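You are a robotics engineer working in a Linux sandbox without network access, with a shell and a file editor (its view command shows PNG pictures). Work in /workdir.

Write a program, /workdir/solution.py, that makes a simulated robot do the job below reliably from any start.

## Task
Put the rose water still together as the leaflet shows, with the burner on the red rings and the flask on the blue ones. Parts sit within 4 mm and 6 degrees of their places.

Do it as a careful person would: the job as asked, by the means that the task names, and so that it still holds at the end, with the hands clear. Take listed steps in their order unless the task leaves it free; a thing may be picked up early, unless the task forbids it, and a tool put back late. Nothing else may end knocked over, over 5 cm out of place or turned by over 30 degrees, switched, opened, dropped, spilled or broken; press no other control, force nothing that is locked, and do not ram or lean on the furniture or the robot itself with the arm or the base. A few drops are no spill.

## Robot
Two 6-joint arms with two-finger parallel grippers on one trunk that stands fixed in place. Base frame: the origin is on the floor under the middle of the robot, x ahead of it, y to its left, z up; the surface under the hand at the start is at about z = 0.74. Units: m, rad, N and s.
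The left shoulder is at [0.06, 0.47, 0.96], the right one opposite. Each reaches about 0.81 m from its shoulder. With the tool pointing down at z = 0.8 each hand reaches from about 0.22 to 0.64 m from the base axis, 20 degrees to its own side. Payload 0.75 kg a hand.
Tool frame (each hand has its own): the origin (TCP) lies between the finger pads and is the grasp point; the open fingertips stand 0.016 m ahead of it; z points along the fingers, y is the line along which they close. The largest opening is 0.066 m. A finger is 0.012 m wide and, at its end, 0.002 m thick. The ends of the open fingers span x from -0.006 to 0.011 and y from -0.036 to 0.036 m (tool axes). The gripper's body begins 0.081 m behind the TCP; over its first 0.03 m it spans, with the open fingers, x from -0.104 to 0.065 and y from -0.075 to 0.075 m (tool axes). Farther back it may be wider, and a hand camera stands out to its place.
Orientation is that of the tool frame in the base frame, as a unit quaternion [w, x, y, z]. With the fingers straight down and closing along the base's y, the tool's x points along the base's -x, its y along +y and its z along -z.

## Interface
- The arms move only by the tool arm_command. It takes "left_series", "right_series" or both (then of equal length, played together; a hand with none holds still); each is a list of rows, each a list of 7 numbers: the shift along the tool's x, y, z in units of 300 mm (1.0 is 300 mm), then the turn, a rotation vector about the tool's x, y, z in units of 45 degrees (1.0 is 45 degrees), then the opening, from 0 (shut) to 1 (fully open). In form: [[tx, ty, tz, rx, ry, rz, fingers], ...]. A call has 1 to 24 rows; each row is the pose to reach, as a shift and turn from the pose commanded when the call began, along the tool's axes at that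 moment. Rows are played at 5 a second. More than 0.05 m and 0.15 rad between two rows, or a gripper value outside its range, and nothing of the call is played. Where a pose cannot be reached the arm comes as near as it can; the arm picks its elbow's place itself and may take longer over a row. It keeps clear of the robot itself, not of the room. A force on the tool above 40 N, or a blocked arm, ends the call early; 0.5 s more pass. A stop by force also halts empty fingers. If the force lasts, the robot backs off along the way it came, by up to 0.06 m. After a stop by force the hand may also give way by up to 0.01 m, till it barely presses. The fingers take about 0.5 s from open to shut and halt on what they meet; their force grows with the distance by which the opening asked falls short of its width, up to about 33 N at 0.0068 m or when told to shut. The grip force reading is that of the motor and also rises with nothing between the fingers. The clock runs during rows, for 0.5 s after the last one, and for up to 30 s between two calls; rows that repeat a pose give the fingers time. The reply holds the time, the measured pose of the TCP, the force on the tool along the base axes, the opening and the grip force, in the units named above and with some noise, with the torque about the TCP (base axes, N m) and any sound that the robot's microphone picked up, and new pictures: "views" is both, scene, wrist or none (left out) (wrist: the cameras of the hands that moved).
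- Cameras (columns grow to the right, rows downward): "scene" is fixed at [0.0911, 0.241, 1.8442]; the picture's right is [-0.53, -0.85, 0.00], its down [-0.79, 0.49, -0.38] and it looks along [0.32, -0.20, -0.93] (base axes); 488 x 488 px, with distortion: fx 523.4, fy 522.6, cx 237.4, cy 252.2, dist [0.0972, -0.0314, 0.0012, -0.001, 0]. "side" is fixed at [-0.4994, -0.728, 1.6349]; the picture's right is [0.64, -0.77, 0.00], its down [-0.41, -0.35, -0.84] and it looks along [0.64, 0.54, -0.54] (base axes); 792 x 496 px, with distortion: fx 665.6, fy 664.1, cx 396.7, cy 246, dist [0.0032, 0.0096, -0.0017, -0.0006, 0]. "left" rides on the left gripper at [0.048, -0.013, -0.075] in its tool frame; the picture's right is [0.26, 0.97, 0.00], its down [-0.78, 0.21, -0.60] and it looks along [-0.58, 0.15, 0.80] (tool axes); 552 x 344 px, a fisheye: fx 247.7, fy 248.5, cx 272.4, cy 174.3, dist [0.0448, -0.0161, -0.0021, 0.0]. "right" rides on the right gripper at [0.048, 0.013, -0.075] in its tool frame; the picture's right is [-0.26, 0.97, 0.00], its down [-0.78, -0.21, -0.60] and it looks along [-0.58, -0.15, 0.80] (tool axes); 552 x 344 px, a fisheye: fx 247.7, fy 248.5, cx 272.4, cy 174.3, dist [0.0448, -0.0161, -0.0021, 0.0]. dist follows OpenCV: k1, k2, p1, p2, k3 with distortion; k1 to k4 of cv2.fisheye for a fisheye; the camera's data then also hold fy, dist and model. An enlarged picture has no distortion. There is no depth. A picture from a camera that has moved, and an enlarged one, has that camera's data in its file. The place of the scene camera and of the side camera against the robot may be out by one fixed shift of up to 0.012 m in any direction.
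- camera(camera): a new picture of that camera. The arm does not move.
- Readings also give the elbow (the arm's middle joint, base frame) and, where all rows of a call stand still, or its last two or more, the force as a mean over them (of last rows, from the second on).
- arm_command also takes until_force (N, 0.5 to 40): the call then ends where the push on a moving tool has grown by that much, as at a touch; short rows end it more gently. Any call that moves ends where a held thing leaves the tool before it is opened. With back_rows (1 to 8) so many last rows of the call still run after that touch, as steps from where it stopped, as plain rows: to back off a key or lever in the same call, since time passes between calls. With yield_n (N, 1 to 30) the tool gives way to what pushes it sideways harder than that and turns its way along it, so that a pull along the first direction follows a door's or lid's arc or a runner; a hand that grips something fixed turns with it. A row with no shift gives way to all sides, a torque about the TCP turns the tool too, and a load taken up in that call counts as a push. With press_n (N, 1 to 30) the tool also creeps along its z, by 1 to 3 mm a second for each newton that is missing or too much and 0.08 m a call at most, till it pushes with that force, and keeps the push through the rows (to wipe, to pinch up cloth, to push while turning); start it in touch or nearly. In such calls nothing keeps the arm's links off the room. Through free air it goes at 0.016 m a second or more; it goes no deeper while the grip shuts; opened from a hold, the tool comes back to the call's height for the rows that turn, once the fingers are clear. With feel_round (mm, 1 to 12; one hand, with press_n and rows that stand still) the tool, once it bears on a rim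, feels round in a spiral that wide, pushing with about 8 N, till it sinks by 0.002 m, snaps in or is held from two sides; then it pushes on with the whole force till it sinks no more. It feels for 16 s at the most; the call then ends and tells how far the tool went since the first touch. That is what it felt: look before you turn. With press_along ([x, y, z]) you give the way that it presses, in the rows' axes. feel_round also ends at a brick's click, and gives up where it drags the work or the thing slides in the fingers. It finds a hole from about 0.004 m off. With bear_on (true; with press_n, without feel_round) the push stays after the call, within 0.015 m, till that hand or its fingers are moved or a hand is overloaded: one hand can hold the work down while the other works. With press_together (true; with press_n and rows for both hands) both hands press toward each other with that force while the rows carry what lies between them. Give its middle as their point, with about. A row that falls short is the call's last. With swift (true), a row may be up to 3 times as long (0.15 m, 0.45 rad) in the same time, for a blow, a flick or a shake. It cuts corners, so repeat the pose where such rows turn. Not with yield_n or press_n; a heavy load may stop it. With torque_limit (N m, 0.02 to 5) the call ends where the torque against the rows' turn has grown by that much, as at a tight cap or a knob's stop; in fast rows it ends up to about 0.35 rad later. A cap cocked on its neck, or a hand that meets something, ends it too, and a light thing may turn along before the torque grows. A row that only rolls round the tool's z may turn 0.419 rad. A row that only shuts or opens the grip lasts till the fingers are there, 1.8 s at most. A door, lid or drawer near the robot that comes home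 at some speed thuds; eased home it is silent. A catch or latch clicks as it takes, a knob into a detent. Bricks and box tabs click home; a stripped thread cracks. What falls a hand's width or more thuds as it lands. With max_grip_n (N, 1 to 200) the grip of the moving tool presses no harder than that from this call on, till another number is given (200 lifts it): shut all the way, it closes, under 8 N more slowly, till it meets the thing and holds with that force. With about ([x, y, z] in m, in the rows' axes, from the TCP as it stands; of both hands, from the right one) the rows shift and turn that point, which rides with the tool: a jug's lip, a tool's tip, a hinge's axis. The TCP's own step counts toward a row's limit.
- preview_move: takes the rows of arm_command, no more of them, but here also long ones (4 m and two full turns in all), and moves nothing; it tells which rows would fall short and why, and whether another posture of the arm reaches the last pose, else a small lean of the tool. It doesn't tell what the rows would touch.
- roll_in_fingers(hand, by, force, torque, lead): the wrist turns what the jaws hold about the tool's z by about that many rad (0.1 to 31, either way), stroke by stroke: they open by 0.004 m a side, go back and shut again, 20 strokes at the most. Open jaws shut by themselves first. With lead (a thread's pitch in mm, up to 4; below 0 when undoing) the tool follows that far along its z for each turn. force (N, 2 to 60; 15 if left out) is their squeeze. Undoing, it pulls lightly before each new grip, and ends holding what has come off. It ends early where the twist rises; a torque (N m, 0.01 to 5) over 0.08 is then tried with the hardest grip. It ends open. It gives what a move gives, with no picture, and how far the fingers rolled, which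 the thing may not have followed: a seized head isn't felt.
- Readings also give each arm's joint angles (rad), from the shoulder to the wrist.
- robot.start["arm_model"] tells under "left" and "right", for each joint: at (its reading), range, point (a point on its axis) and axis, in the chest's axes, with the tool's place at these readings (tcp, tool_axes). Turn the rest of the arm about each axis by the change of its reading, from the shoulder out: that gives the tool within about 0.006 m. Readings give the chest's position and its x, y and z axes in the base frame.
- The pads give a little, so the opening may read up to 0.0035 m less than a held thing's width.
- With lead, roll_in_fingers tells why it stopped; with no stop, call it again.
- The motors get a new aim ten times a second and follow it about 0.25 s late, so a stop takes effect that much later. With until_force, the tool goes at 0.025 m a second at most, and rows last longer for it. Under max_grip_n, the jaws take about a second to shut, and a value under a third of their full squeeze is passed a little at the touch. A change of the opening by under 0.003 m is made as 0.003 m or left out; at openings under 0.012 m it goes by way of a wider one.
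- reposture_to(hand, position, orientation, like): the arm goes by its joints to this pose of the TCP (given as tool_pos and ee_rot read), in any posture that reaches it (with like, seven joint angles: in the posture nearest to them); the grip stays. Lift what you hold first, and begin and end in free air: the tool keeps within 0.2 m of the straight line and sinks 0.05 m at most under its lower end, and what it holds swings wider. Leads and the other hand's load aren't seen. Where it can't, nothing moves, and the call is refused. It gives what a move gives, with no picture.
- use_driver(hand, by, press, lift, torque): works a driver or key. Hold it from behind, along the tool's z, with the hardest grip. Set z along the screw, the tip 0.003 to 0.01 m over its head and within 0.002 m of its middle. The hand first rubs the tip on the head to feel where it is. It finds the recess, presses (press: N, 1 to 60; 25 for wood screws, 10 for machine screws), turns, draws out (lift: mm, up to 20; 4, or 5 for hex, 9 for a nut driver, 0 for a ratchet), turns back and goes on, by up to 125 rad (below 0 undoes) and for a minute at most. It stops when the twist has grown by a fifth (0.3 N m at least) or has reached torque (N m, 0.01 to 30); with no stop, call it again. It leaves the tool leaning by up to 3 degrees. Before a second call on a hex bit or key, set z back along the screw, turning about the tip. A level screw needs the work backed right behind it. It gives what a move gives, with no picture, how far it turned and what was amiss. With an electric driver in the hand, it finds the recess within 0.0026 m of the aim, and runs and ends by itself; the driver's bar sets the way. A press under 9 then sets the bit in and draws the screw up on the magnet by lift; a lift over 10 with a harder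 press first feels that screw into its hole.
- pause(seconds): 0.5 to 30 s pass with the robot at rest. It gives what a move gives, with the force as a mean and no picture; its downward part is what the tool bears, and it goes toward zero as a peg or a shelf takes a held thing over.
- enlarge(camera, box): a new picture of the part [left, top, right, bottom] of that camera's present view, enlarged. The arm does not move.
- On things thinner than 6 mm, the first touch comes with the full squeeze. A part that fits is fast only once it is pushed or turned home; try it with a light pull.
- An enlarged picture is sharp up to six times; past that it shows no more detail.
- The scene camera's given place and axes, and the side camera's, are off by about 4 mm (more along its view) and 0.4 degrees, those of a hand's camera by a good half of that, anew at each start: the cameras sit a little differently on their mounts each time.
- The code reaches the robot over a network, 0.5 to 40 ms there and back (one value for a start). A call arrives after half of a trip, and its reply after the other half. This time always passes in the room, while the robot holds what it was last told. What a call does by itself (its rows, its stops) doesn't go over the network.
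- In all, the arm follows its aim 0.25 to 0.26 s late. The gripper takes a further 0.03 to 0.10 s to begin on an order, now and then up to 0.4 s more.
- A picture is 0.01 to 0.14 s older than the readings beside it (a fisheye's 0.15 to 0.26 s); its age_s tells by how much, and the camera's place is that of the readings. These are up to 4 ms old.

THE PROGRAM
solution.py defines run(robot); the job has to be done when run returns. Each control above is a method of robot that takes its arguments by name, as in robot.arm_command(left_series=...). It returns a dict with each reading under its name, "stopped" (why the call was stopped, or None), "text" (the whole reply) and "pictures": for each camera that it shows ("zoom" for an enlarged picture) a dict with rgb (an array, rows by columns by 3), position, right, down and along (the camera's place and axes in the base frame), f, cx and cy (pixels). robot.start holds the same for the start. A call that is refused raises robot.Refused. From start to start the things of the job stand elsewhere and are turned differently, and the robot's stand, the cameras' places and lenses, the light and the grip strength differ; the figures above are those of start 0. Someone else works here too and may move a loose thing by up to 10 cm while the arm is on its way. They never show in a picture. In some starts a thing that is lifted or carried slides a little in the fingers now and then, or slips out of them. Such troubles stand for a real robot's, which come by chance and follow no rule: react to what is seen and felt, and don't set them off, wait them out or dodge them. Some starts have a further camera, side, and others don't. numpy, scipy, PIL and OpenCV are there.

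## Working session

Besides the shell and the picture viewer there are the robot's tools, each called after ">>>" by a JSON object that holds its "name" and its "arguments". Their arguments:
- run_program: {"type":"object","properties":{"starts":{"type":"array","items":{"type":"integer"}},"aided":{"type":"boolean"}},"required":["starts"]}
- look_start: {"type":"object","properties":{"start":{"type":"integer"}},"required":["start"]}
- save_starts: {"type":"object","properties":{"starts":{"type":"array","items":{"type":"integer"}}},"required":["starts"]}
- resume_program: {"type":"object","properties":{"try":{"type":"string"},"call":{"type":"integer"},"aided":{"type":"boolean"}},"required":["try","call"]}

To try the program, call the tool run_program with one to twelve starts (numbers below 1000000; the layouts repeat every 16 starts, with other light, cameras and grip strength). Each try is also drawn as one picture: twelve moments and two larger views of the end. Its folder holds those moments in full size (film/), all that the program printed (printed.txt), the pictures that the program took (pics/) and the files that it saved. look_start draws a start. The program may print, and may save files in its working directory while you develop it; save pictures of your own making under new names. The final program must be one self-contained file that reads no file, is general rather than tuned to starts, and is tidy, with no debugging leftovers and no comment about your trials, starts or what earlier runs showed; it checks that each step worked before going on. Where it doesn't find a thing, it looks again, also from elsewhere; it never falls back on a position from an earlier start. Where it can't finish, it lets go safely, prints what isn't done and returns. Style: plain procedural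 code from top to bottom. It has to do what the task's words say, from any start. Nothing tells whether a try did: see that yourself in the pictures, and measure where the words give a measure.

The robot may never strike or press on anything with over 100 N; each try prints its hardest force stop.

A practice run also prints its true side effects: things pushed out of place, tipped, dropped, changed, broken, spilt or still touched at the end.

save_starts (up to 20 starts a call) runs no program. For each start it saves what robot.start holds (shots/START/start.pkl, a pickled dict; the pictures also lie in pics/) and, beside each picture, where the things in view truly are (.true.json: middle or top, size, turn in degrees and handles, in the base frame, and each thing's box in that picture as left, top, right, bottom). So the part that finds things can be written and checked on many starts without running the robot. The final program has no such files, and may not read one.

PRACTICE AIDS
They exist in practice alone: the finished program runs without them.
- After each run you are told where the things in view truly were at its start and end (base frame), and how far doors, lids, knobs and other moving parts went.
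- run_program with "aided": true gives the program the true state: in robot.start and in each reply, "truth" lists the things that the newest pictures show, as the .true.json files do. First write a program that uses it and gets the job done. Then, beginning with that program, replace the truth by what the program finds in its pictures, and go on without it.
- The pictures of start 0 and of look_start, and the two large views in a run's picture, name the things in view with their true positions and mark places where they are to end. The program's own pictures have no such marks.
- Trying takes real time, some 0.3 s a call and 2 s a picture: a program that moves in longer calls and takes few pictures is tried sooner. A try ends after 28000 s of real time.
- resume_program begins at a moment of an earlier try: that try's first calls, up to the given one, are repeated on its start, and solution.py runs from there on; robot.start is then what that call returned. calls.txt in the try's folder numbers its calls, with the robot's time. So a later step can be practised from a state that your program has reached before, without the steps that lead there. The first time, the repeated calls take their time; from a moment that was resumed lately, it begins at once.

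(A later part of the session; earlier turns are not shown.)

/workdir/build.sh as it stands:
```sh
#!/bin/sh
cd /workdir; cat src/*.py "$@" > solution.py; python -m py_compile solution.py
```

```bash
cd /workdir && cat src/70_work.py src/80_run.py; cat /tmp/t15.out
```

```text
# ---------------------------------------------------------------- picking and placing

EMPTY = 0.7 * MM


def check_hold(robot, world, hand, name, cameras):
    """Measures how a part sits in the fingers."""
    grip = world[hand]["grip"]
    if world[hand]["width"] < EMPTY:
        raise Trouble(f"the {name} is not in the fingers")
    if not sight(robot, world, name, cameras, IN_HAND, grip["pad"]):
        raise Trouble(f"the {name} is not seen in the fingers")


def approach(robot, world, hand, name, grip):
    """Comes up to a thing and looks at it closely; tells whether it lies as the grip needs."""
    if not held_by(world, other(hand)):
        crowded = norm((middle(world, name) - watch_place(other(hand)))[:2]) < 0.22
        (park if crowded else watch)(robot, world, other(hand))
    planned, opening = where(world, name) @ grip["tool"], grip["opening"]
    travel(robot, world, hand, backed(planned, STANDOFF), opening)
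    look_around(robot, world, hand)
    if name in world["strayed"] and name != "base":
        examine_all_round(robot, world, name, [hand])
    if not examine(robot, world, name, [hand]):
        lose(world, name)
    world["lost"].discard(name)
    tool = where(world, name) @ grip["tool"]
    change = difference(backed(tool, STANDOFF), where(world, hand))
    cost = awkwardness(world, hand, tool[None], opening, obstacles(world, hand, name), 0, True)[0]
    return norm(change[:3]) < 0.02 and norm(change[3:]) < 12 * DEG and cost < 3 * EXTRA_MOVE


def grasp(robot, world, hand, name, grip):
    """Moves in from close by, looking once more on the way, and shuts the fingers on a thing."""
    world[hand]["grip"] = grip
    world["tried"][name].append((where(world, name) @ grip["tool"])[:3, :3])
    settle(robot, world, hand, backed(where(world, name) @ grip["tool"], 0.02), grip["pad"], 4 * MM)
    if not sight(robot, world, name, [hand], AT_REST):
        lose(world, name)
    goal, tolerance = where(world, name) @ grip["tool"], np.full(3, 1.6 * MM)
    if name == "base":
        goal, tolerance = shifted(goal, -3 * MM * UP), tolerance * [3, 3, 8]
    settle(robot, world, hand, goal, grip["pad"], tolerance)
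    set_fingers(robot, world, hand, grip["width"] + 3 * MM)
    set_fingers(robot, world, hand, 0)
    if abs(world[hand]["width"] - grip["width"]) > 7 * MM:
        world["strayed"].add(name)
        raise Trouble(f"the fingers did not shut on the {name}")


def lift(robot, world, hand, name):
    """Raises the held part just clear of what is round it."""
    rises = np.array([LIFT, 0.02, 0.012, 0.06, 0.09])
    skin = apply(where(world, name), SHAPES[name]["skin"])
    gaps = clearance(world, skin + rises[:, None, None] * UP, 0, things(world))
    glide(robot, world, hand, shifted(where(world, hand), rises[np.argmax(gaps > 7 * MM)] * UP), 0.008)
    check_hold(robot, world, hand, name, [hand])


def spin_costs(world, hand, name, goal, rise):
    """The turns about its own axis with which the held part could come to goal, and their costs."""
    count = WAYS_ROUND.get(name, 48)
    spins = pose(rotation=about(2, np.arange(count) * 2 * np.pi / count))
    return spins, awkwardness(world, hand, goal @ spins @ inverse(world["pose"][name]),
                              world[hand]["grip"]["opening"], things(world), rise, True)


def open_hand(robot, world, hand):
    """Opens the fingers gently and backs them off."""
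    width, grip = world[hand]["width"], world[hand]["grip"]
    set_fingers(robot, world, hand, width + 5 * MM)
    set_fingers(robot, world, hand, width + MM + grip["opening"] - grip["width"])
    glide(robot, world, hand, backed(where(world, hand), STANDOFF), 0.008)


def set_down(robot, world, hand, name, goals, risks):
    """Puts the held part down in the easiest of these poses."""
    options = [spin_costs(world, hand, name, goal, LIFT) for goal in goals]
    costs = np.array([cost + risk for (_, cost), risk in zip(options, risks)])
    if not np.isfinite(costs.min()):
        raise Trouble(f"the {name} cannot be put down as it is held")
    i, j = np.unravel_index(costs.argmin(), costs.shape)
    goal, pad = goals[i] @ options[i][0][j], world[hand]["grip"]["pad"]
    travel(robot, world, hand, shifted(goal, LIFT * UP) @ inverse(world["pose"][name]))
    look_around(robot, world, hand)
    sight(robot, world, name, [hand], IN_HAND, pad)
    for height in (8 * MM, -2 * MM):
        glide(robot, world, hand, shifted(goal, height * UP) @ inverse(world["pose"][name]), 0.004)
    attach(world, name, None, (MM, 1.5 * DEG))
    open_hand(robot, world, hand)
    if not examine(robot, world, name, [hand]):
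        lose(world, name)


def insert(robot, world, hand, name):
    """Lines the held part up over its seat and lowers it; tells whether it came to rest there."""
    clear, tight = np.array(STEPS[name][3:]) * MM
    cameras = [hand, other(hand)]
    spins, costs = spin_costs(world, hand, name, seat_of(world, name), clear + 0.012)
    if not np.isfinite(costs.min()):
        raise Trouble(f"the {name} cannot be seated as it is held")

    def tool_for(height):
        return shifted(seat_of(world, name), height * UP) @ spins[costs.argmin()] @ inverse(world["pose"][name])

    def height_now():
        return where(world, name)[2, 3] - seat_of(world, name)[2, 3]

    def line_up(height, tolerance):
        settle(robot, world, hand, tool_for(height), world["pose"][name][:3, 3], (tolerance, tolerance, 6 * MM))

    travel(robot, world, hand, tool_for(clear + 0.015))
    watch(robot, world, other(hand))
    check_hold(robot, world, hand, name, cameras)
    for host in [STEPS[name][0]] + ["coil"] * (name == "pipe"):
        check_still(robot, world, host, other(hand))
    for height in np.arange(clear + 0.005, tight + 0.012, -0.02):
        line_up(height, 3 * MM)
    for _ in range(4):
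        glide(robot, world, hand, tool_for(tight + 7 * MM))
        check_hold(robot, world, hand, name, cameras)
        line_up(tight + 3 * MM, 1.3 * MM)
        for height in [*np.arange(tight - 5 * MM, 2 * MM, -0.012), -MM]:
            glide(robot, world, hand, tool_for(height), 0.004)
            if height_now() > max(height, 0) + 3.5 * MM:
                break
        check_hold(robot, world, hand, name, cameras)
        if height_now() < 2.5 * MM:
            return True
    glide(robot, world, hand, tool_for(clear + 0.015))
    return False


def put_in_seat(robot, world, hand, name):
    if not any(insert(robot, world, hand, name) for _ in range(2)):
        raise Trouble(f"the {name} does not go in")
    attach(world, name, None, (MM, 1.5 * DEG))
    open_hand(robot, world, hand)
    if name in world["strayed"]:
        examine_all_round(robot, world, name, [other(hand), hand])
    check_still(robot, world, name, hand)
    note_seat(world, name)


def shove(robot, world, hand, name, start, shift):
    """Slowly pushes a part along with the fingertips."""
    world["lost"].add(name)
    settle(robot, world, hand, start, 0.016 * UP, 2 * MM)
    glide(robot, world, hand, shifted(start, shift), 0.003)
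    glide(robot, world, hand, backed(shifted(start, 0.6 * shift), STANDOFF), 0.008)


def move(robot, world, name, aside):
    """Takes a part one move on: to its seat, to where it can be gripped anew, or aside."""
    if name in world["strayed"] and name in things(world):
        hand, grip = plan_look(world, name)
        approach(robot, world, hand, name, grip)
    for looks in range(5):
        kind, hand, grip, goal = plan_move(world, name, aside)
        if approach(robot, world, hand, name, grip) and (looks or kind == "seat"):
            break
    else:
        raise Trouble(f"the {name} cannot be approached")
    if kind == "shove":
        shove(robot, world, hand, name, where(world, name) @ grip["tool"], goal)
        return
    grasp(robot, world, hand, name, grip)
    passed = held_by(world, other(hand))
    attach(world, name, hand, (MM, 1.5 * DEG))
    if passed:
        open_hand(robot, world, other(hand))
        watch(robot, world, other(hand))
    lift(robot, world, hand, name)
    if kind == "offer":
        travel(robot, world, hand, goal @ inverse(world["pose"][name]))
        look_around(robot, world, hand)
        check_hold(robot, world, hand, name, [hand])
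    elif kind == "rest":
        set_down(robot, world, hand, name, *goal)
    else:
        put_in_seat(robot, world, hand, name)


def drag_base(robot, world, hand, grip, way):
    """Slides the base along a way by one of its rings; the soft arm is led by what it lags."""
    if not approach(robot, world, hand, "base", grip):
        return
    grasp(robot, world, hand, "base", grip)
    world["lost"].add("base")
    arm, lag = world[hand], np.array([0, 0, -4 * MM, 0, 0, 0])
    tools = way @ inverse(way[0]) @ where(world, hand)
    sense = np.clip((reach(world, hand, tools[-1]) - arm["q"]) / 0.02, -1, 1)
    for tool in [*tools[3::3], *[tools[-1]] * 5]:
        q = reach(world, hand, nudged(tool, lag))
        play(robot, world, hand, np.linspace(arm["aim"], q + lead(world, hand, q, sense), 7)[1:])
        lag += 0.7 * difference(tool, where(world, hand))
        if norm(difference(tools[-1], where(world, hand))[:3]) < 6 * MM:
            break
    q = arm["q"]
    play(robot, world, hand, np.linspace(arm["aim"], q + lead(world, hand, q, 0), 8))
    open_hand(robot, world, hand)


# ---------------------------------------------------------------- the whole job

MOST_TRIES = 26
MOST_DRAGS = 8


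def free_hand(robot, world, hand):
    """After a mishap: puts down what a hand still holds, opens it and raises it."""
    take_reading(world, hand, robot.pause(seconds=1))
    name, arm = held_by(world, hand), world[hand]
    if name and arm["width"] > EMPTY:
        with contextlib.suppress(Trouble):
            lift(robot, world, hand, name)
        steady = resting_tilts(name, STEADY)
        goals = resting_poses(world, name, np.union1d(steady, np.outer([0, 0.3, 0.6], steady[:2])))
        set_down(robot, world, hand, name, goals, 4 * EXTRA_MOVE * shakiness(name, goals))
    elif name:
        del world["pose"][name], world["parent"][name]
        world["lost"].add(name)
    elif not arm["opening"]:
        open_hand(robot, world, hand)
    if arm_gap(world, hand, arm["q"], WIDEST, things(world)) < 0.02:
        withdraw(robot, world, hand)


def advance(robot, world, name):
    """Makes the next move toward seating a part."""
    for needed in ("base", name):
        if needed not in world["pose"]:
            lose(world, needed)
    drag = not riders(world, "base") and len(world["tried"]["base"]) < MOST_DRAGS and plan_drag(world)
    if drag:
        drag_base(robot, world, *drag)
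    else:
        blocker = in_the_way(world, name)
        move(robot, world, blocker or name, aside=bool(blocker))


def inspect(robot, world):
    """Looks the finished still over from both sides; tells whether its outer parts still sit true."""
    for hand in HANDS:
        watch(robot, world, hand)
    for name in ("funnel", "pipe", "thermometer"):
        check_still(robot, world, name, "right")
    return all(note_seat(world, name) for name in ("funnel", "pipe", "thermometer"))


def run(robot):
    world = new_world(robot.start)
    tries, unsure, checked = collections.Counter(), True, False
    while not checked:
        name = next((name for name in STEPS if not seated(world, name)), None)
        tries[name] += 1
        if tries[name] > MOST_TRIES:
            break
        try:
            if unsure:
                for hand in HANDS:
                    free_hand(robot, world, hand)
                survey(robot, world)
                unsure = False
            elif name:
                advance(robot, world, name)
                unsure = bool(world["lost"]) or world["thud"]
            else:
                checked = inspect(robot, world)
        except (Trouble, robot.Refused) as trouble:
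            print(f"Looking again, as {trouble}.")
            unsure = True
    for step in (free_hand, park):
        for hand in HANDS:
            try:
                step(robot, world, hand)
            except (Trouble, robot.Refused) as trouble:
                print(f"The {hand} hand is not clear, as {trouble}.")
    left_out = [name for name in STEPS if not seated(world, name)]
    if left_out:
        print("Not done; these parts are not in place:", ", ".join(left_out))
    else:
        print("The still is put together" + ("." if checked else ", but the last look did not confirm it."))
```

```bash
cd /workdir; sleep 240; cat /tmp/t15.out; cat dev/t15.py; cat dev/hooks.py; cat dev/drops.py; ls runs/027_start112
```

```text
99/ edge 0.280 off [-2. 12.  0.] t31
100 edge 0.236 off [ 2. 14.  0.] | thermometer 1.08 e[1. 0. 1.] tilt 12/0 y-163 t32
101 edge 0.246 off [11.  7.  0.] | tripod 0.90 e[-1.  0.  0.] tilt 1/0 y7 | thermometer 0.87 e[-1.  0.  1.] tilt 11/0 y167 t29
103 edge 0.225 off [-10. -13.   0.] | boiler 0.67 e[-2. -7.  6.] tilt 4/0 y128 | thermometer 1.09 e[-0.  2.  1.] tilt 8/0 y109 t32
105 edge 0.233 off [-1. 10.  0.] t34
106 edge 0.326 off [-5. -2.  0.] | funnel 0.73 e[0. 1. 0.] tilt 14/0 y82 | thermometer 0.74 e[ 1.  4. 11.] tilt 14/21 y-167 t31
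108 edge 0.287 off [ 8. -9.  0.] | tripod 0.98 e[-2.  1. -0.] tilt 0/0 y8 | thermometer 0.81 e[ 1. -1.  1.] tilt 21/0 y-14 t31
109 edge 0.329 off [-4. -2.  0.] | bucket 0.64 e[ 0. -3.  4.] tilt 8/0 y70 | thermometer 0.89 e[-3. -1.  1.] tilt 10/0 y-168 t30
14/ edge 0.242 off [10. -8.  0.] | pipe 0.82 e[-1. -3. -7.] tilt 2/0 y-0 | thermometer 0.90 e[-3. -2.  1.] tilt 14/0 y-92 t28
96/ edge 0.230 off [-4.  9.  0.] | pipe 0.92 e[-0. -3. -9.] tilt 4/0 y-0 | thermometer 0.80 e[-3. -2. -8.] tilt 19/0 y22 t27
97/ edge 0.231 off [-3. -3.  0.] | thermometer 0.94 e[2. 1. 1.] tilt 10/0 y23 t32
98/ edge 0.247 off [13. -8.  0.] t29
boiler board 0.44/0.56 (2nd 0.35, gap 0.12); cooler board 0.42/0.51 (2nd 0.25, gap 0.31); leaflet 0.35/0.46 (2nd 0.25, gap 0.10); base 0.49/0.62 (2nd 0.00, gap 0.49); stove 0.79/0.98 (2nd 0.93, gap 0.13); tripod 0.85/0.97 (2nd 0.70, gap 0.26); boiler 0.67/0.79 (2nd 0.53, gap 0.15); bucket 0.64/0.77 (2nd 0.49, gap 0.23); dome 0.90/0.98 (2nd 0.78, gap 0.16); pipe 0.62/0.81 (2nd 0.78, gap 0.14); coil 0.65/0.73 (2nd 0.69, gap 0.08); column 0.80/0.88 (2nd 0.64, gap 0.27); burner 0.84/0.90 (2nd 0.77, gap 0.15); basket 0.76/0.83 (2nd 0.55, gap 0.24); flask 0.79/0.89 (2nd 0.83, gap 0.17); funnel 0.69/0.82 (2nd 0.66, gap 0.03); thermometer 0.74/0.91 (2nd 0.53, gap 0.31); wick 0.78/0.91 (2nd 0.71, gap 0.27); from vz import *
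_r=refine; R=[]; FEAT=[]
def refine(*a): R.append(_r(*a)); return R[-1]
def centre(k,t): c=apply(t,SHAPES[k]['hull']); return (c.min(0)+c.max(0))/2
def one(f):
    V,W,T=pickle.load(open(f,'rb')); w=W['scene']; v=view_of(V['scene'],'scene top'); t0=time.time(); o=f[14:17]; S={}; C={}
    for k in [*FIXTURES,*COLOURS]:
        if k=='base': read_colours(w,v); [explain(w,v,n) for n in FIXTURES]
        R.clear(); FEAT.clear(); s,t=detect(w,v,k); set_frame(w,k,t); C[k]=(list(R),list(FEAT))
        if k in COLOURS: explain(w,v,k)
        s2=max([r[0] for r in R if norm(apply(r[1],SHAPES[k]['middle'])-middle(w,k))>.012 or r[1][:3,2]@t[:3,2]<.8]+[0]); S[k]=(s,s2)
    E={k:(centre(k,where(w,k))-T[k]['centre'])*1e3 for k in S if k in T}; m=np.median(list(E.values()),0); o+=' edge %.3f off %s'%(w['edge'],m.round())
    for k,e in E.items():
        e=e-m; t=where(w,k); tt=T[k]; tl=angle_between(t[:3,2],UP)/DEG; ye=wrap((heading(t[:3,0])-tt['yaw']*DEG)*WAYS_ROUND.get(k,1))/DEG/WAYS_ROUND.get(k,1)
        if norm(e)>7 or abs(tl-tt['tilt'])>7 or (k in (*WAYS_ROUND,*FIXTURES) and abs(ye)>4): o+=' | %s %.2f e%s tilt %.0f/%d y%.0f'%(k,S[k][0],e.round(),tl,tt['tilt'],ye)
    pickle.dump((w,C,m),open(f[:-7]+'world.pkl','wb'))
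    return o+' t%.0f'%(time.time()-t0),S
import vz; vz.refine=refine; vz.FEAT=FEAT
if __name__=='__main__':
    import multiprocessing as mp
    A=mp.Pool(2).map(one,[f for f in sorted(glob.glob('runs/*/top.pkl')) if len(sys.argv)<2 or any('start%s/'%a in f for a in sys.argv[1:])],1)
    for o,S in A: print(o)
    for k in S: x=np.array([a[1][k] for a in A]); print('%s %.2f/%.2f (2nd %.2f, gap %.2f);'%(k,x[:,0].min(),x[:,0].mean(),x[:,1].max(),(x[:,0]-x[:,1]).min()),end=' ')
# ---- dev hooks
import pickle,time,sys,traceback,os
np.set_printoptions(precision=1,suppress=True,linewidth=200)
NM={'still base':'base','spirit burner':'burner','wick holder':'wick','stove ring':'stove','copper boiler':'boiler','brass column':'column','petal basket':'basket','onion dome':'dome','blue flask':'flask','small funnel':'funnel','tripod':'tripod','cooling bucket':'bucket','cooling coil':'coil','swan neck pipe':'pipe','thermometer':'thermometer','still leaflet':'leaflet'}
LIMIT=1100
DEV={'n':0,'pic':0,'truth':{},'t':0,'depth':0,'t0':time.time()}
def log(*a):
    with open('log.txt','a') as f: print('%d p%d'%(DEV['n'],DEV['pic']),*a,file=f)
def keep(kind,world,**kw):
    with open('snap.pkl','ab') as f: pickle.dump({'kind':kind,'n':DEV['n'],'pic':DEV['pic'],'world':{k:v for k,v in world.items() if k!='lenses'},'truth':DEV['truth'],**kw},f)
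class Spy:
    def __init__(s,r): s.r=r; s.start=r.start; s.Refused=r.Refused; s.see(r.start)
    def see(s,r):
        for t in r.get('truth') or []: DEV['truth'][NM.get(t['name'],t['name'])]=t
        for p in r.get('pictures',{}).values(): p['pic']=DEV['pic']
    def __getattr__(s,k):
        def f(**kw):
            if DEV['n']>LIMIT: raise RuntimeError('call limit')
            r=getattr(s.r,k)(**kw); DEV['n']+=1; DEV['pic']+=bool(r.get('pictures')); s.see(r)
            if 'left_force' in r: DEV['last']=r
            ex=[l for l in r['text'].split('\n') if not l.startswith(('left_','right_','time','chest','left joints','right joints','stops so','picture'))]
            if ex and k not in('enlarge','camera'): log('TEXT',ex)
            return r
        return f
def wrapf(name,after=None,before=None):
    g=globals(); f=g[name]
    def w(*a,**k):
        b=before(*a,**k) if before else None
        try: r=f(*a,**k)
        except Trouble as e:
            if not getattr(e,'told',0): e.told=1; log('TROUBLE in',name,e)
            raise
        if after: after(r,b,*a,**k)
        return r
    g[name]=w
def _err(world,name):
    t=DEV['truth'].get(name)
    if not t or 'centre' not in t or name not in world['pose']: return ''
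    c=apply(where(world,name),SHAPES[name]['hull']); return 'err %s tilt %.0f/%.0f'%(((c.min(0)+c.max(0))/2-t['centre'])*1e3,angle_between(where(world,name)[:3,2],UP)/DEG,t.get('tilt',-1))
def _cb(world,views,name,spreads,beside=(),pivot=None,guesses=()):
    if views and 'top' not in views[0]['eye']: keep('confirm',world,views=[{k:x for k,x in v.items() if k not in('rgb','tone','maps')} for v in views],name=name,spreads=spreads,beside=beside,pivot=pivot,guesses=guesses)
    return world['pose'][name]@pose(SHAPES[name]['middle']),[where(world,h) for h in HANDS]
def _ca(r,b,world,views,name,spreads,beside=(),pivot=None,guesses=()):
    d=difference(world['pose'][name]@pose(SHAPES[name]['middle']),b[0])
    log('  see' if r else '  NOTSEEN',name,' '.join('%s%.2f/%d'%(v['eye'][0],*match_of(world,[v],[name])) for v in views),'d',d[:3]*1e3,d[3:]/DEG,'hands %.1f %.1f'%tuple(norm(where(world,h)[:3,3]-t[:3,3])*1e3 for h,t in zip(HANDS,b[1])),
        ('off %s %.1f'%((where(world,name)[:3,3]-seat_of(world,name)[:3,3])*1e3,angle_between(where(world,name)[:3,2],UP)/DEG) if len(views)>1 and name in STEPS and all(k in world['pose'] for k in (STEPS[name][0],'coil','base')) else ''),_err(world,name))
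wrapf('confirm',_ca,_cb)
wrapf('look_around',lambda r,b,robot,world,h:log('  around',h,difference(where(world,h),b)*1e3),lambda robot,world,h:where(world,h))
wrapf('settle',lambda r,b,robot,world,h,goal,point,tol,**k:log('  settle',DEV['n']-b[0],b[1],'->',(apply(where(world,h),point)-apply(goal,point))*1e3),lambda robot,world,h,goal,point,tol,**k:(DEV['n'],(apply(where(world,h),point)-apply(goal,point))*1e3))
wrapf('glide',lambda r,b,robot,world,h,goal,*a:log('   glide',(where(world,h)[:3,3]-goal[:3,3])*1e3,'F',DEV['last'][h+'_force']))
wrapf('grasp',lambda r,b,robot,world,h,name,grip:log('  width %.1f of %.0f'%(world[h]['width']*1e3,grip['width']*1e3),DEV['last'][h+'_grip_force']),lambda robot,world,h,name,grip:log('GRASP',name,h,'tilt %.0f'%(angle_between(-grip['tool'][:3,2],UP)/DEG*np.sign(-grip['tool'][2,0])),'w',grip['width'],'q',reach(world,h,where(world,name)@grip['tool'])))
wrapf('advance',lambda r,b,robot,world,name:log('DONE' if seated(world,name) else 'MOVED',name,_err(world,name),'lost',world['lost'] or '','real %d cpu %d'%(time.time()-DEV['t0'],time.process_time())),lambda robot,world,name:keep('advance',world,name=name))
wrapf('plan_move',lambda r,b,world,name,aside:log(' PLAN',name,'aside'*aside,r[1],'w%.0f lean %.0f'%(r[2].get('width',0)*1e3,angle_between(-(where(world,name)@r[2]['tool'])[:3,2],UP)/DEG),'' if r[0]=='seat' else r[0]+' ','at',(middle(world,name)*1e3).round(),'tilt %.0f'%(angle_between(where(world,name)[:3,2],UP)/DEG)),lambda world,name,aside:keep('plan',world,name=name,aside=aside))
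wrapf('drag_base',lambda r,b,robot,world,h,*a:log(' dragged',(where(world,h)[:3,3])*1e3),lambda robot,world,h,grip,*a:log('DRAG',h,grip['width'],difference(a[0][-1]@grip['tool'],a[0][0]@grip['tool'])*1e3))
wrapf('detect',lambda r,b,world,view,name:log('  detect',view['eye'],name,'%.2f'%r[0],apply(r[1],SHAPES[name]['middle'])*1e3,'tilt %.0f'%(angle_between(r[1][:3,2],UP)/DEG)))
wrapf('survey',lambda r,b,robot,world:(log('SURVEYED lost',world['lost'],'seated',[k for k in STEPS if seated(world,k)],'cpu %d'%time.process_time()),keep('survey',world)),lambda robot,world:log('SURVEY lost',world['lost'] if world['surveys'] else 'all'))
wrapf('route',None,lambda world,h,goal,opening:keep('route',world,h=h,goal=goal,opening=opening))
for _k in('approach','lift','set_down','insert','free_hand','inspect','park','withdraw','open_hand'): wrapf(_k,None,lambda robot,world,*a,_k=_k:log(' '+_k,*[x for x in a if isinstance(x,str)]))
for _k in('play','check_hold','lose'): wrapf(_k)
def _fa(r,b,robot,world,h,way,pace):
    load=held_by(world,h)
    with open('follow.pkl','ab') as f: pickle.dump(dict(n=DEV['n'],h=h,goal=way[-1],aim=world[h]['aim'],q=world[h]['q'],q0=b,sense=DEV['sense'][-1],load=load,pace=pace,at=load and apply(world['pose'][load],SHAPES[load]['middle']),F=DEV['last'][h+'_force']),f)
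wrapf('lead',lambda r,b,world,h,q,sense:DEV.update(sense=sense))
wrapf('follow',_fa,lambda robot,world,h,way,pace:world[h]['q'])
wrapf('play',lambda r,b,robot,world,h,aims:'base' in world['lost'] and not world[h]['opening'] and log('   pull',where(world,h)[:3,3]*1e3,'lead',(world[h]['aim']-world[h]['q'])*1e3,'F',DEV['last'][h+'_force'],'w %.1f'%(world[h]['width']*1e3)))
_run=run
def run(robot):
    try: _run(Spy(robot))
    except Exception: log(traceback.format_exc()); print(traceback.format_exc()[-600:])
    print('calls',DEV['n'],'real %d cpu %d'%(time.time()-DEV['t0'],time.process_time()))

# ---- dev: let go of some parts early in their carry, to practise the recovery
RNG=np.random.default_rng(); DROPS=list(RNG.choice(list(STEPS),4,replace=False))
LIMIT=1400
_play=play
class Opener:
    def __init__(s,r,v): s.r,s.v=r,v
    def arm_command(s,**kw):
        for rows in kw.values():
            for row in rows[-2:]: row[6]=s.v
        return s.r.arm_command(**kw)
def play(robot,world,hand,aims):
    name=held_by(world,hand)
    if name in DROPS and len(aims)>12 and norm(aims[-1]-aims[0])>.25:
        DROPS.remove(name); k=min(RNG.integers(5,11),len(aims)-7)
        try: _play(Opener(robot,min(1,(world[hand]['width']+.012)/WIDEST)),world,hand,aims[:k])
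        finally: log('DROPPED',name,k,(middle(world,name)*1e3).round())
        world[hand]['opening']=min(WIDEST,world[hand]['width']+.006); _play(robot,world,hand,np.tile(aims[k-1],(2,1)))
        world[hand]['opening']=0; _play(robot,world,hand,np.tile(aims[k-1],(2,1)))
        raise Trouble('dropped '+name)
    _play(robot,world,hand,aims)
calls.txt
film.png
follow.pkl
log.txt
printed.txt
solution.py
```

```bash
cd /workdir && cat dev/t23.py; timeout 560 python dev/t23.py 2>&1 | tail -40
```

```text
from vz import *
def world_of(f):
    V,W,T=pickle.load(open(f,'rb')); w,C,m=pickle.load(open(f[:-7]+'world.pkl','rb')); w['tried']=collections.defaultdict(list)
    for h in HANDS: w[h]=dict(q=joints_for(h,where(w,h)),opening=WIDEST,width=WIDEST)
    return w
def reaches(w): return '(%.2f %.2f %.2f)'%tuple(norm((apply(where(w,'base'),np.array([x*MM,0,0]))-SHOULDER[h])[:2]) for h,x,_ in EASY_REACH)
def rest_for(w,h,name,g,goals,risks):
    w={**w,**snapshot(w)}; set_frame(w,name,inverse(g['tool']),parent=h); w[h]['grip']=g
    options=[spin_costs(w,h,name,goal,LIFT) for goal in goals]; costs=np.array([c+r for (_,c),r in zip(options,risks)]); i,j=np.unravel_index(costs.argmin(),costs.shape)
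    assert np.isfinite(costs.min()); return goals[i]@options[i][0][j]
def one(f):
    w=world_of(f); o='L%d'%(int(f.split('start')[1].split('/')[0])%16)+reaches(w); t0=time.time()
    for _ in range(4):
        d=plan_drag(w)
        if not d: break
        h,g,way=d; w['pose']['base']=way[-1]; s=difference(way[-1]@g['tool'],way[0]@g['tool'])
        o+=' drag %s %s lean %.0f %s %.0f%s'%(h[0],'RB'[int(g['width']<.05)],angle_between(-g['tool'][:3,2],UP)/DEG,(s[:2]*1e3).round(),s[5]/DEG,reaches(w))
    for name in STEPS:
        try:
            for _ in range(4):
                kind,h,g,goal=plan_move(w,name,False); goal=None if kind=='seat' else goal if kind=='offer' else rest_for(w,h,name,g,*goal); t=where(w,name)@g['tool']; lean=angle_between(-t[:3,2],UP)/DEG; th=angle_between(-g['tool'][:3,2],UP)/DEG
                if goal is not None or _ or max(lean,th)>46: o+=' %s:%s w%.0f lean%.0f th%.0f'%(name[:4],h[0],g['width']*1e3,lean,th)
                if goal is None: break
                o+='>%s t%.0f'%(goal[:2,3],angle_between(goal[:3,2],UP)/DEG); set_frame(w,name,goal); o+=kind
                if kind=='offer': turn_arm(w,h,reach(w,h,goal@g['tool'])); attach(w,name,h,(0,0)); [set_frame(w,f'{h} finger {s}',pose((0,s*g['width']/2,0)),parent=h) for s in (-1,1)]; o+='%.2f yaw %.0f'%(goal[2,3],heading(goal[:3,0])/DEG)
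        except Trouble as e: o+=' !!'+str(e)
        set_frame(w,name,seat_of(w,name)); note_seat(w,name)
    return o+' t%.0f'%(time.time()-t0)
if __name__=='__main__':
    import multiprocessing as mp
    print({k:((resting_tilts(k,STEADY)/DEG).round().tolist(),(lying_tilts(k)/DEG).round().tolist()) for k in STEPS})
    for o in mp.Pool(2).map(one,[f for f in sorted(glob.glob("runs/02[01]*/top.pkl")) if len(sys.argv)<2 or str(int(f.split("start")[1].split("/")[0])%16) in sys.argv[1:]],1): print(o)
{'burner': ([0.0, 90.0, 137.0, 180.0], [0.0, 90.0, 137.0, 180.0]), 'wick': ([0.0, 70.0, 109.0, 180.0], [0.0, 70.0, 90.0, 109.0, 180.0]), 'stove': ([0.0, 90.0, 180.0], [0.0, 90.0, 180.0]), 'boiler': ([0.0, 123.0, 180.0], [0.0, 123.0, 180.0]), 'column': ([0.0, 90.0, 180.0], [0.0, 90.0, 180.0]), 'basket': ([0.0, 90.0, 125.0, 180.0], [0.0, 90.0, 125.0, 180.0]), 'dome': ([0.0, 76.0, 120.0, 180.0], [0.0, 76.0, 120.0, 180.0]), 'flask': ([0.0, 90.0, 180.0], [0.0, 90.0, 119.0, 180.0]), 'funnel': ([0.0, 61.0, 180.0], [0.0, 61.0, 180.0]), 'tripod': ([0.0, 90.0, 180.0], [0.0, 90.0, 180.0]), 'bucket': ([0.0, 89.0, 180.0], [0.0, 89.0, 180.0]), 'coil': ([49.0, 90.0, 180.0], [0.0, 49.0, 90.0, 180.0]), 'pipe': ([-91.0, 91.0], [0.0, -91.0, 91.0]), 'thermometer': ([51.0, 90.0, 180.0], [0.0, 51.0, 90.0, 180.0])}
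L3(0.59 0.66 0.76) drag l R lean 15 [-80.  -0.] 15(0.53 0.63 0.71) coil:r w16 lean38 th52 ther:r w30 lean23 th97 t24
L4(0.53 0.69 0.59) drag l B lean 22 [-20. -34.] -6(0.53 0.65 0.56) flas:l w40 lean20 th97>[0.44 0.32] t90rest flas:l w18 lean38 th52 t21
L5(0.56 0.60 0.71) wick:l w14 lean8 th75>[0.54 0.27] t70rest wick:l w14 lean33 th38 coil:r w16 lean38 th52 ther:r w30 lean47 th52 t11
L7(0.51 0.65 0.72) drag l R lean 7 [-39. -10.] 7(0.49 0.64 0.69) ther:r w30 lean46 th52 t5
L9(0.53 0.60 0.70) flas:r w40 lean23 th68 coil:r w16 lean38 th52 ther:r w30 lean51 th52 t5
L10(0.61 0.77 0.64) drag l B lean 30 [-32. -56.] -7(0.62 0.70 0.58) drag l B lean 30 [-18. -18.] -2(0.62 0.68 0.56) drag l B lean 38 [ -4. -14.] -2(0.62 0.67 0.55) t6
L12(0.60 0.63 0.74) drag l R lean 22 [-49. -13.] 9(0.57 0.60 0.70) ther:r w30 lean21 th0>[ 0.48 -0.21] t51rest ther:r w30 lean1 th52 t18
L13(0.66 0.75 0.63) drag l B lean 22 [-88. -24.] 16(0.65 0.68 0.57) drag l B lean 15 [-35.  -0.] 7(0.64 0.66 0.56) pipe:r w13 lean45 th45>[0.46 0.14] t0offer0.86 yaw 0 pipe:l w10 lean16 th16 t42
L14(0.61 0.66 0.73) drag l R lean 22 [-17. -30.] -6(0.61 0.64 0.69) pipe:r w10 lean58 th61 t5
L0(0.58 0.63 0.73) drag l R lean 15 [-70.  -0.] 13(0.52 0.60 0.69) t19
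L1(0.51 0.59 0.70) flas:r w40 lean13 th97>[0.29 0.02] t90rest flas:r w40 lean30 th60 ther:r w30 lean42 th52 t12
L2(0.68 0.55 0.65) drag r R lean 30 [-15.  26.] 5(0.65 0.55 0.66) coil:r w8 lean5 th90>[ 0.4  -0.14] t90rest coil:r w16 lean38 th52 t12
```

```bash
cd /workdir && ./build.sh dev/hooks.py
```

```text
(no output)
```

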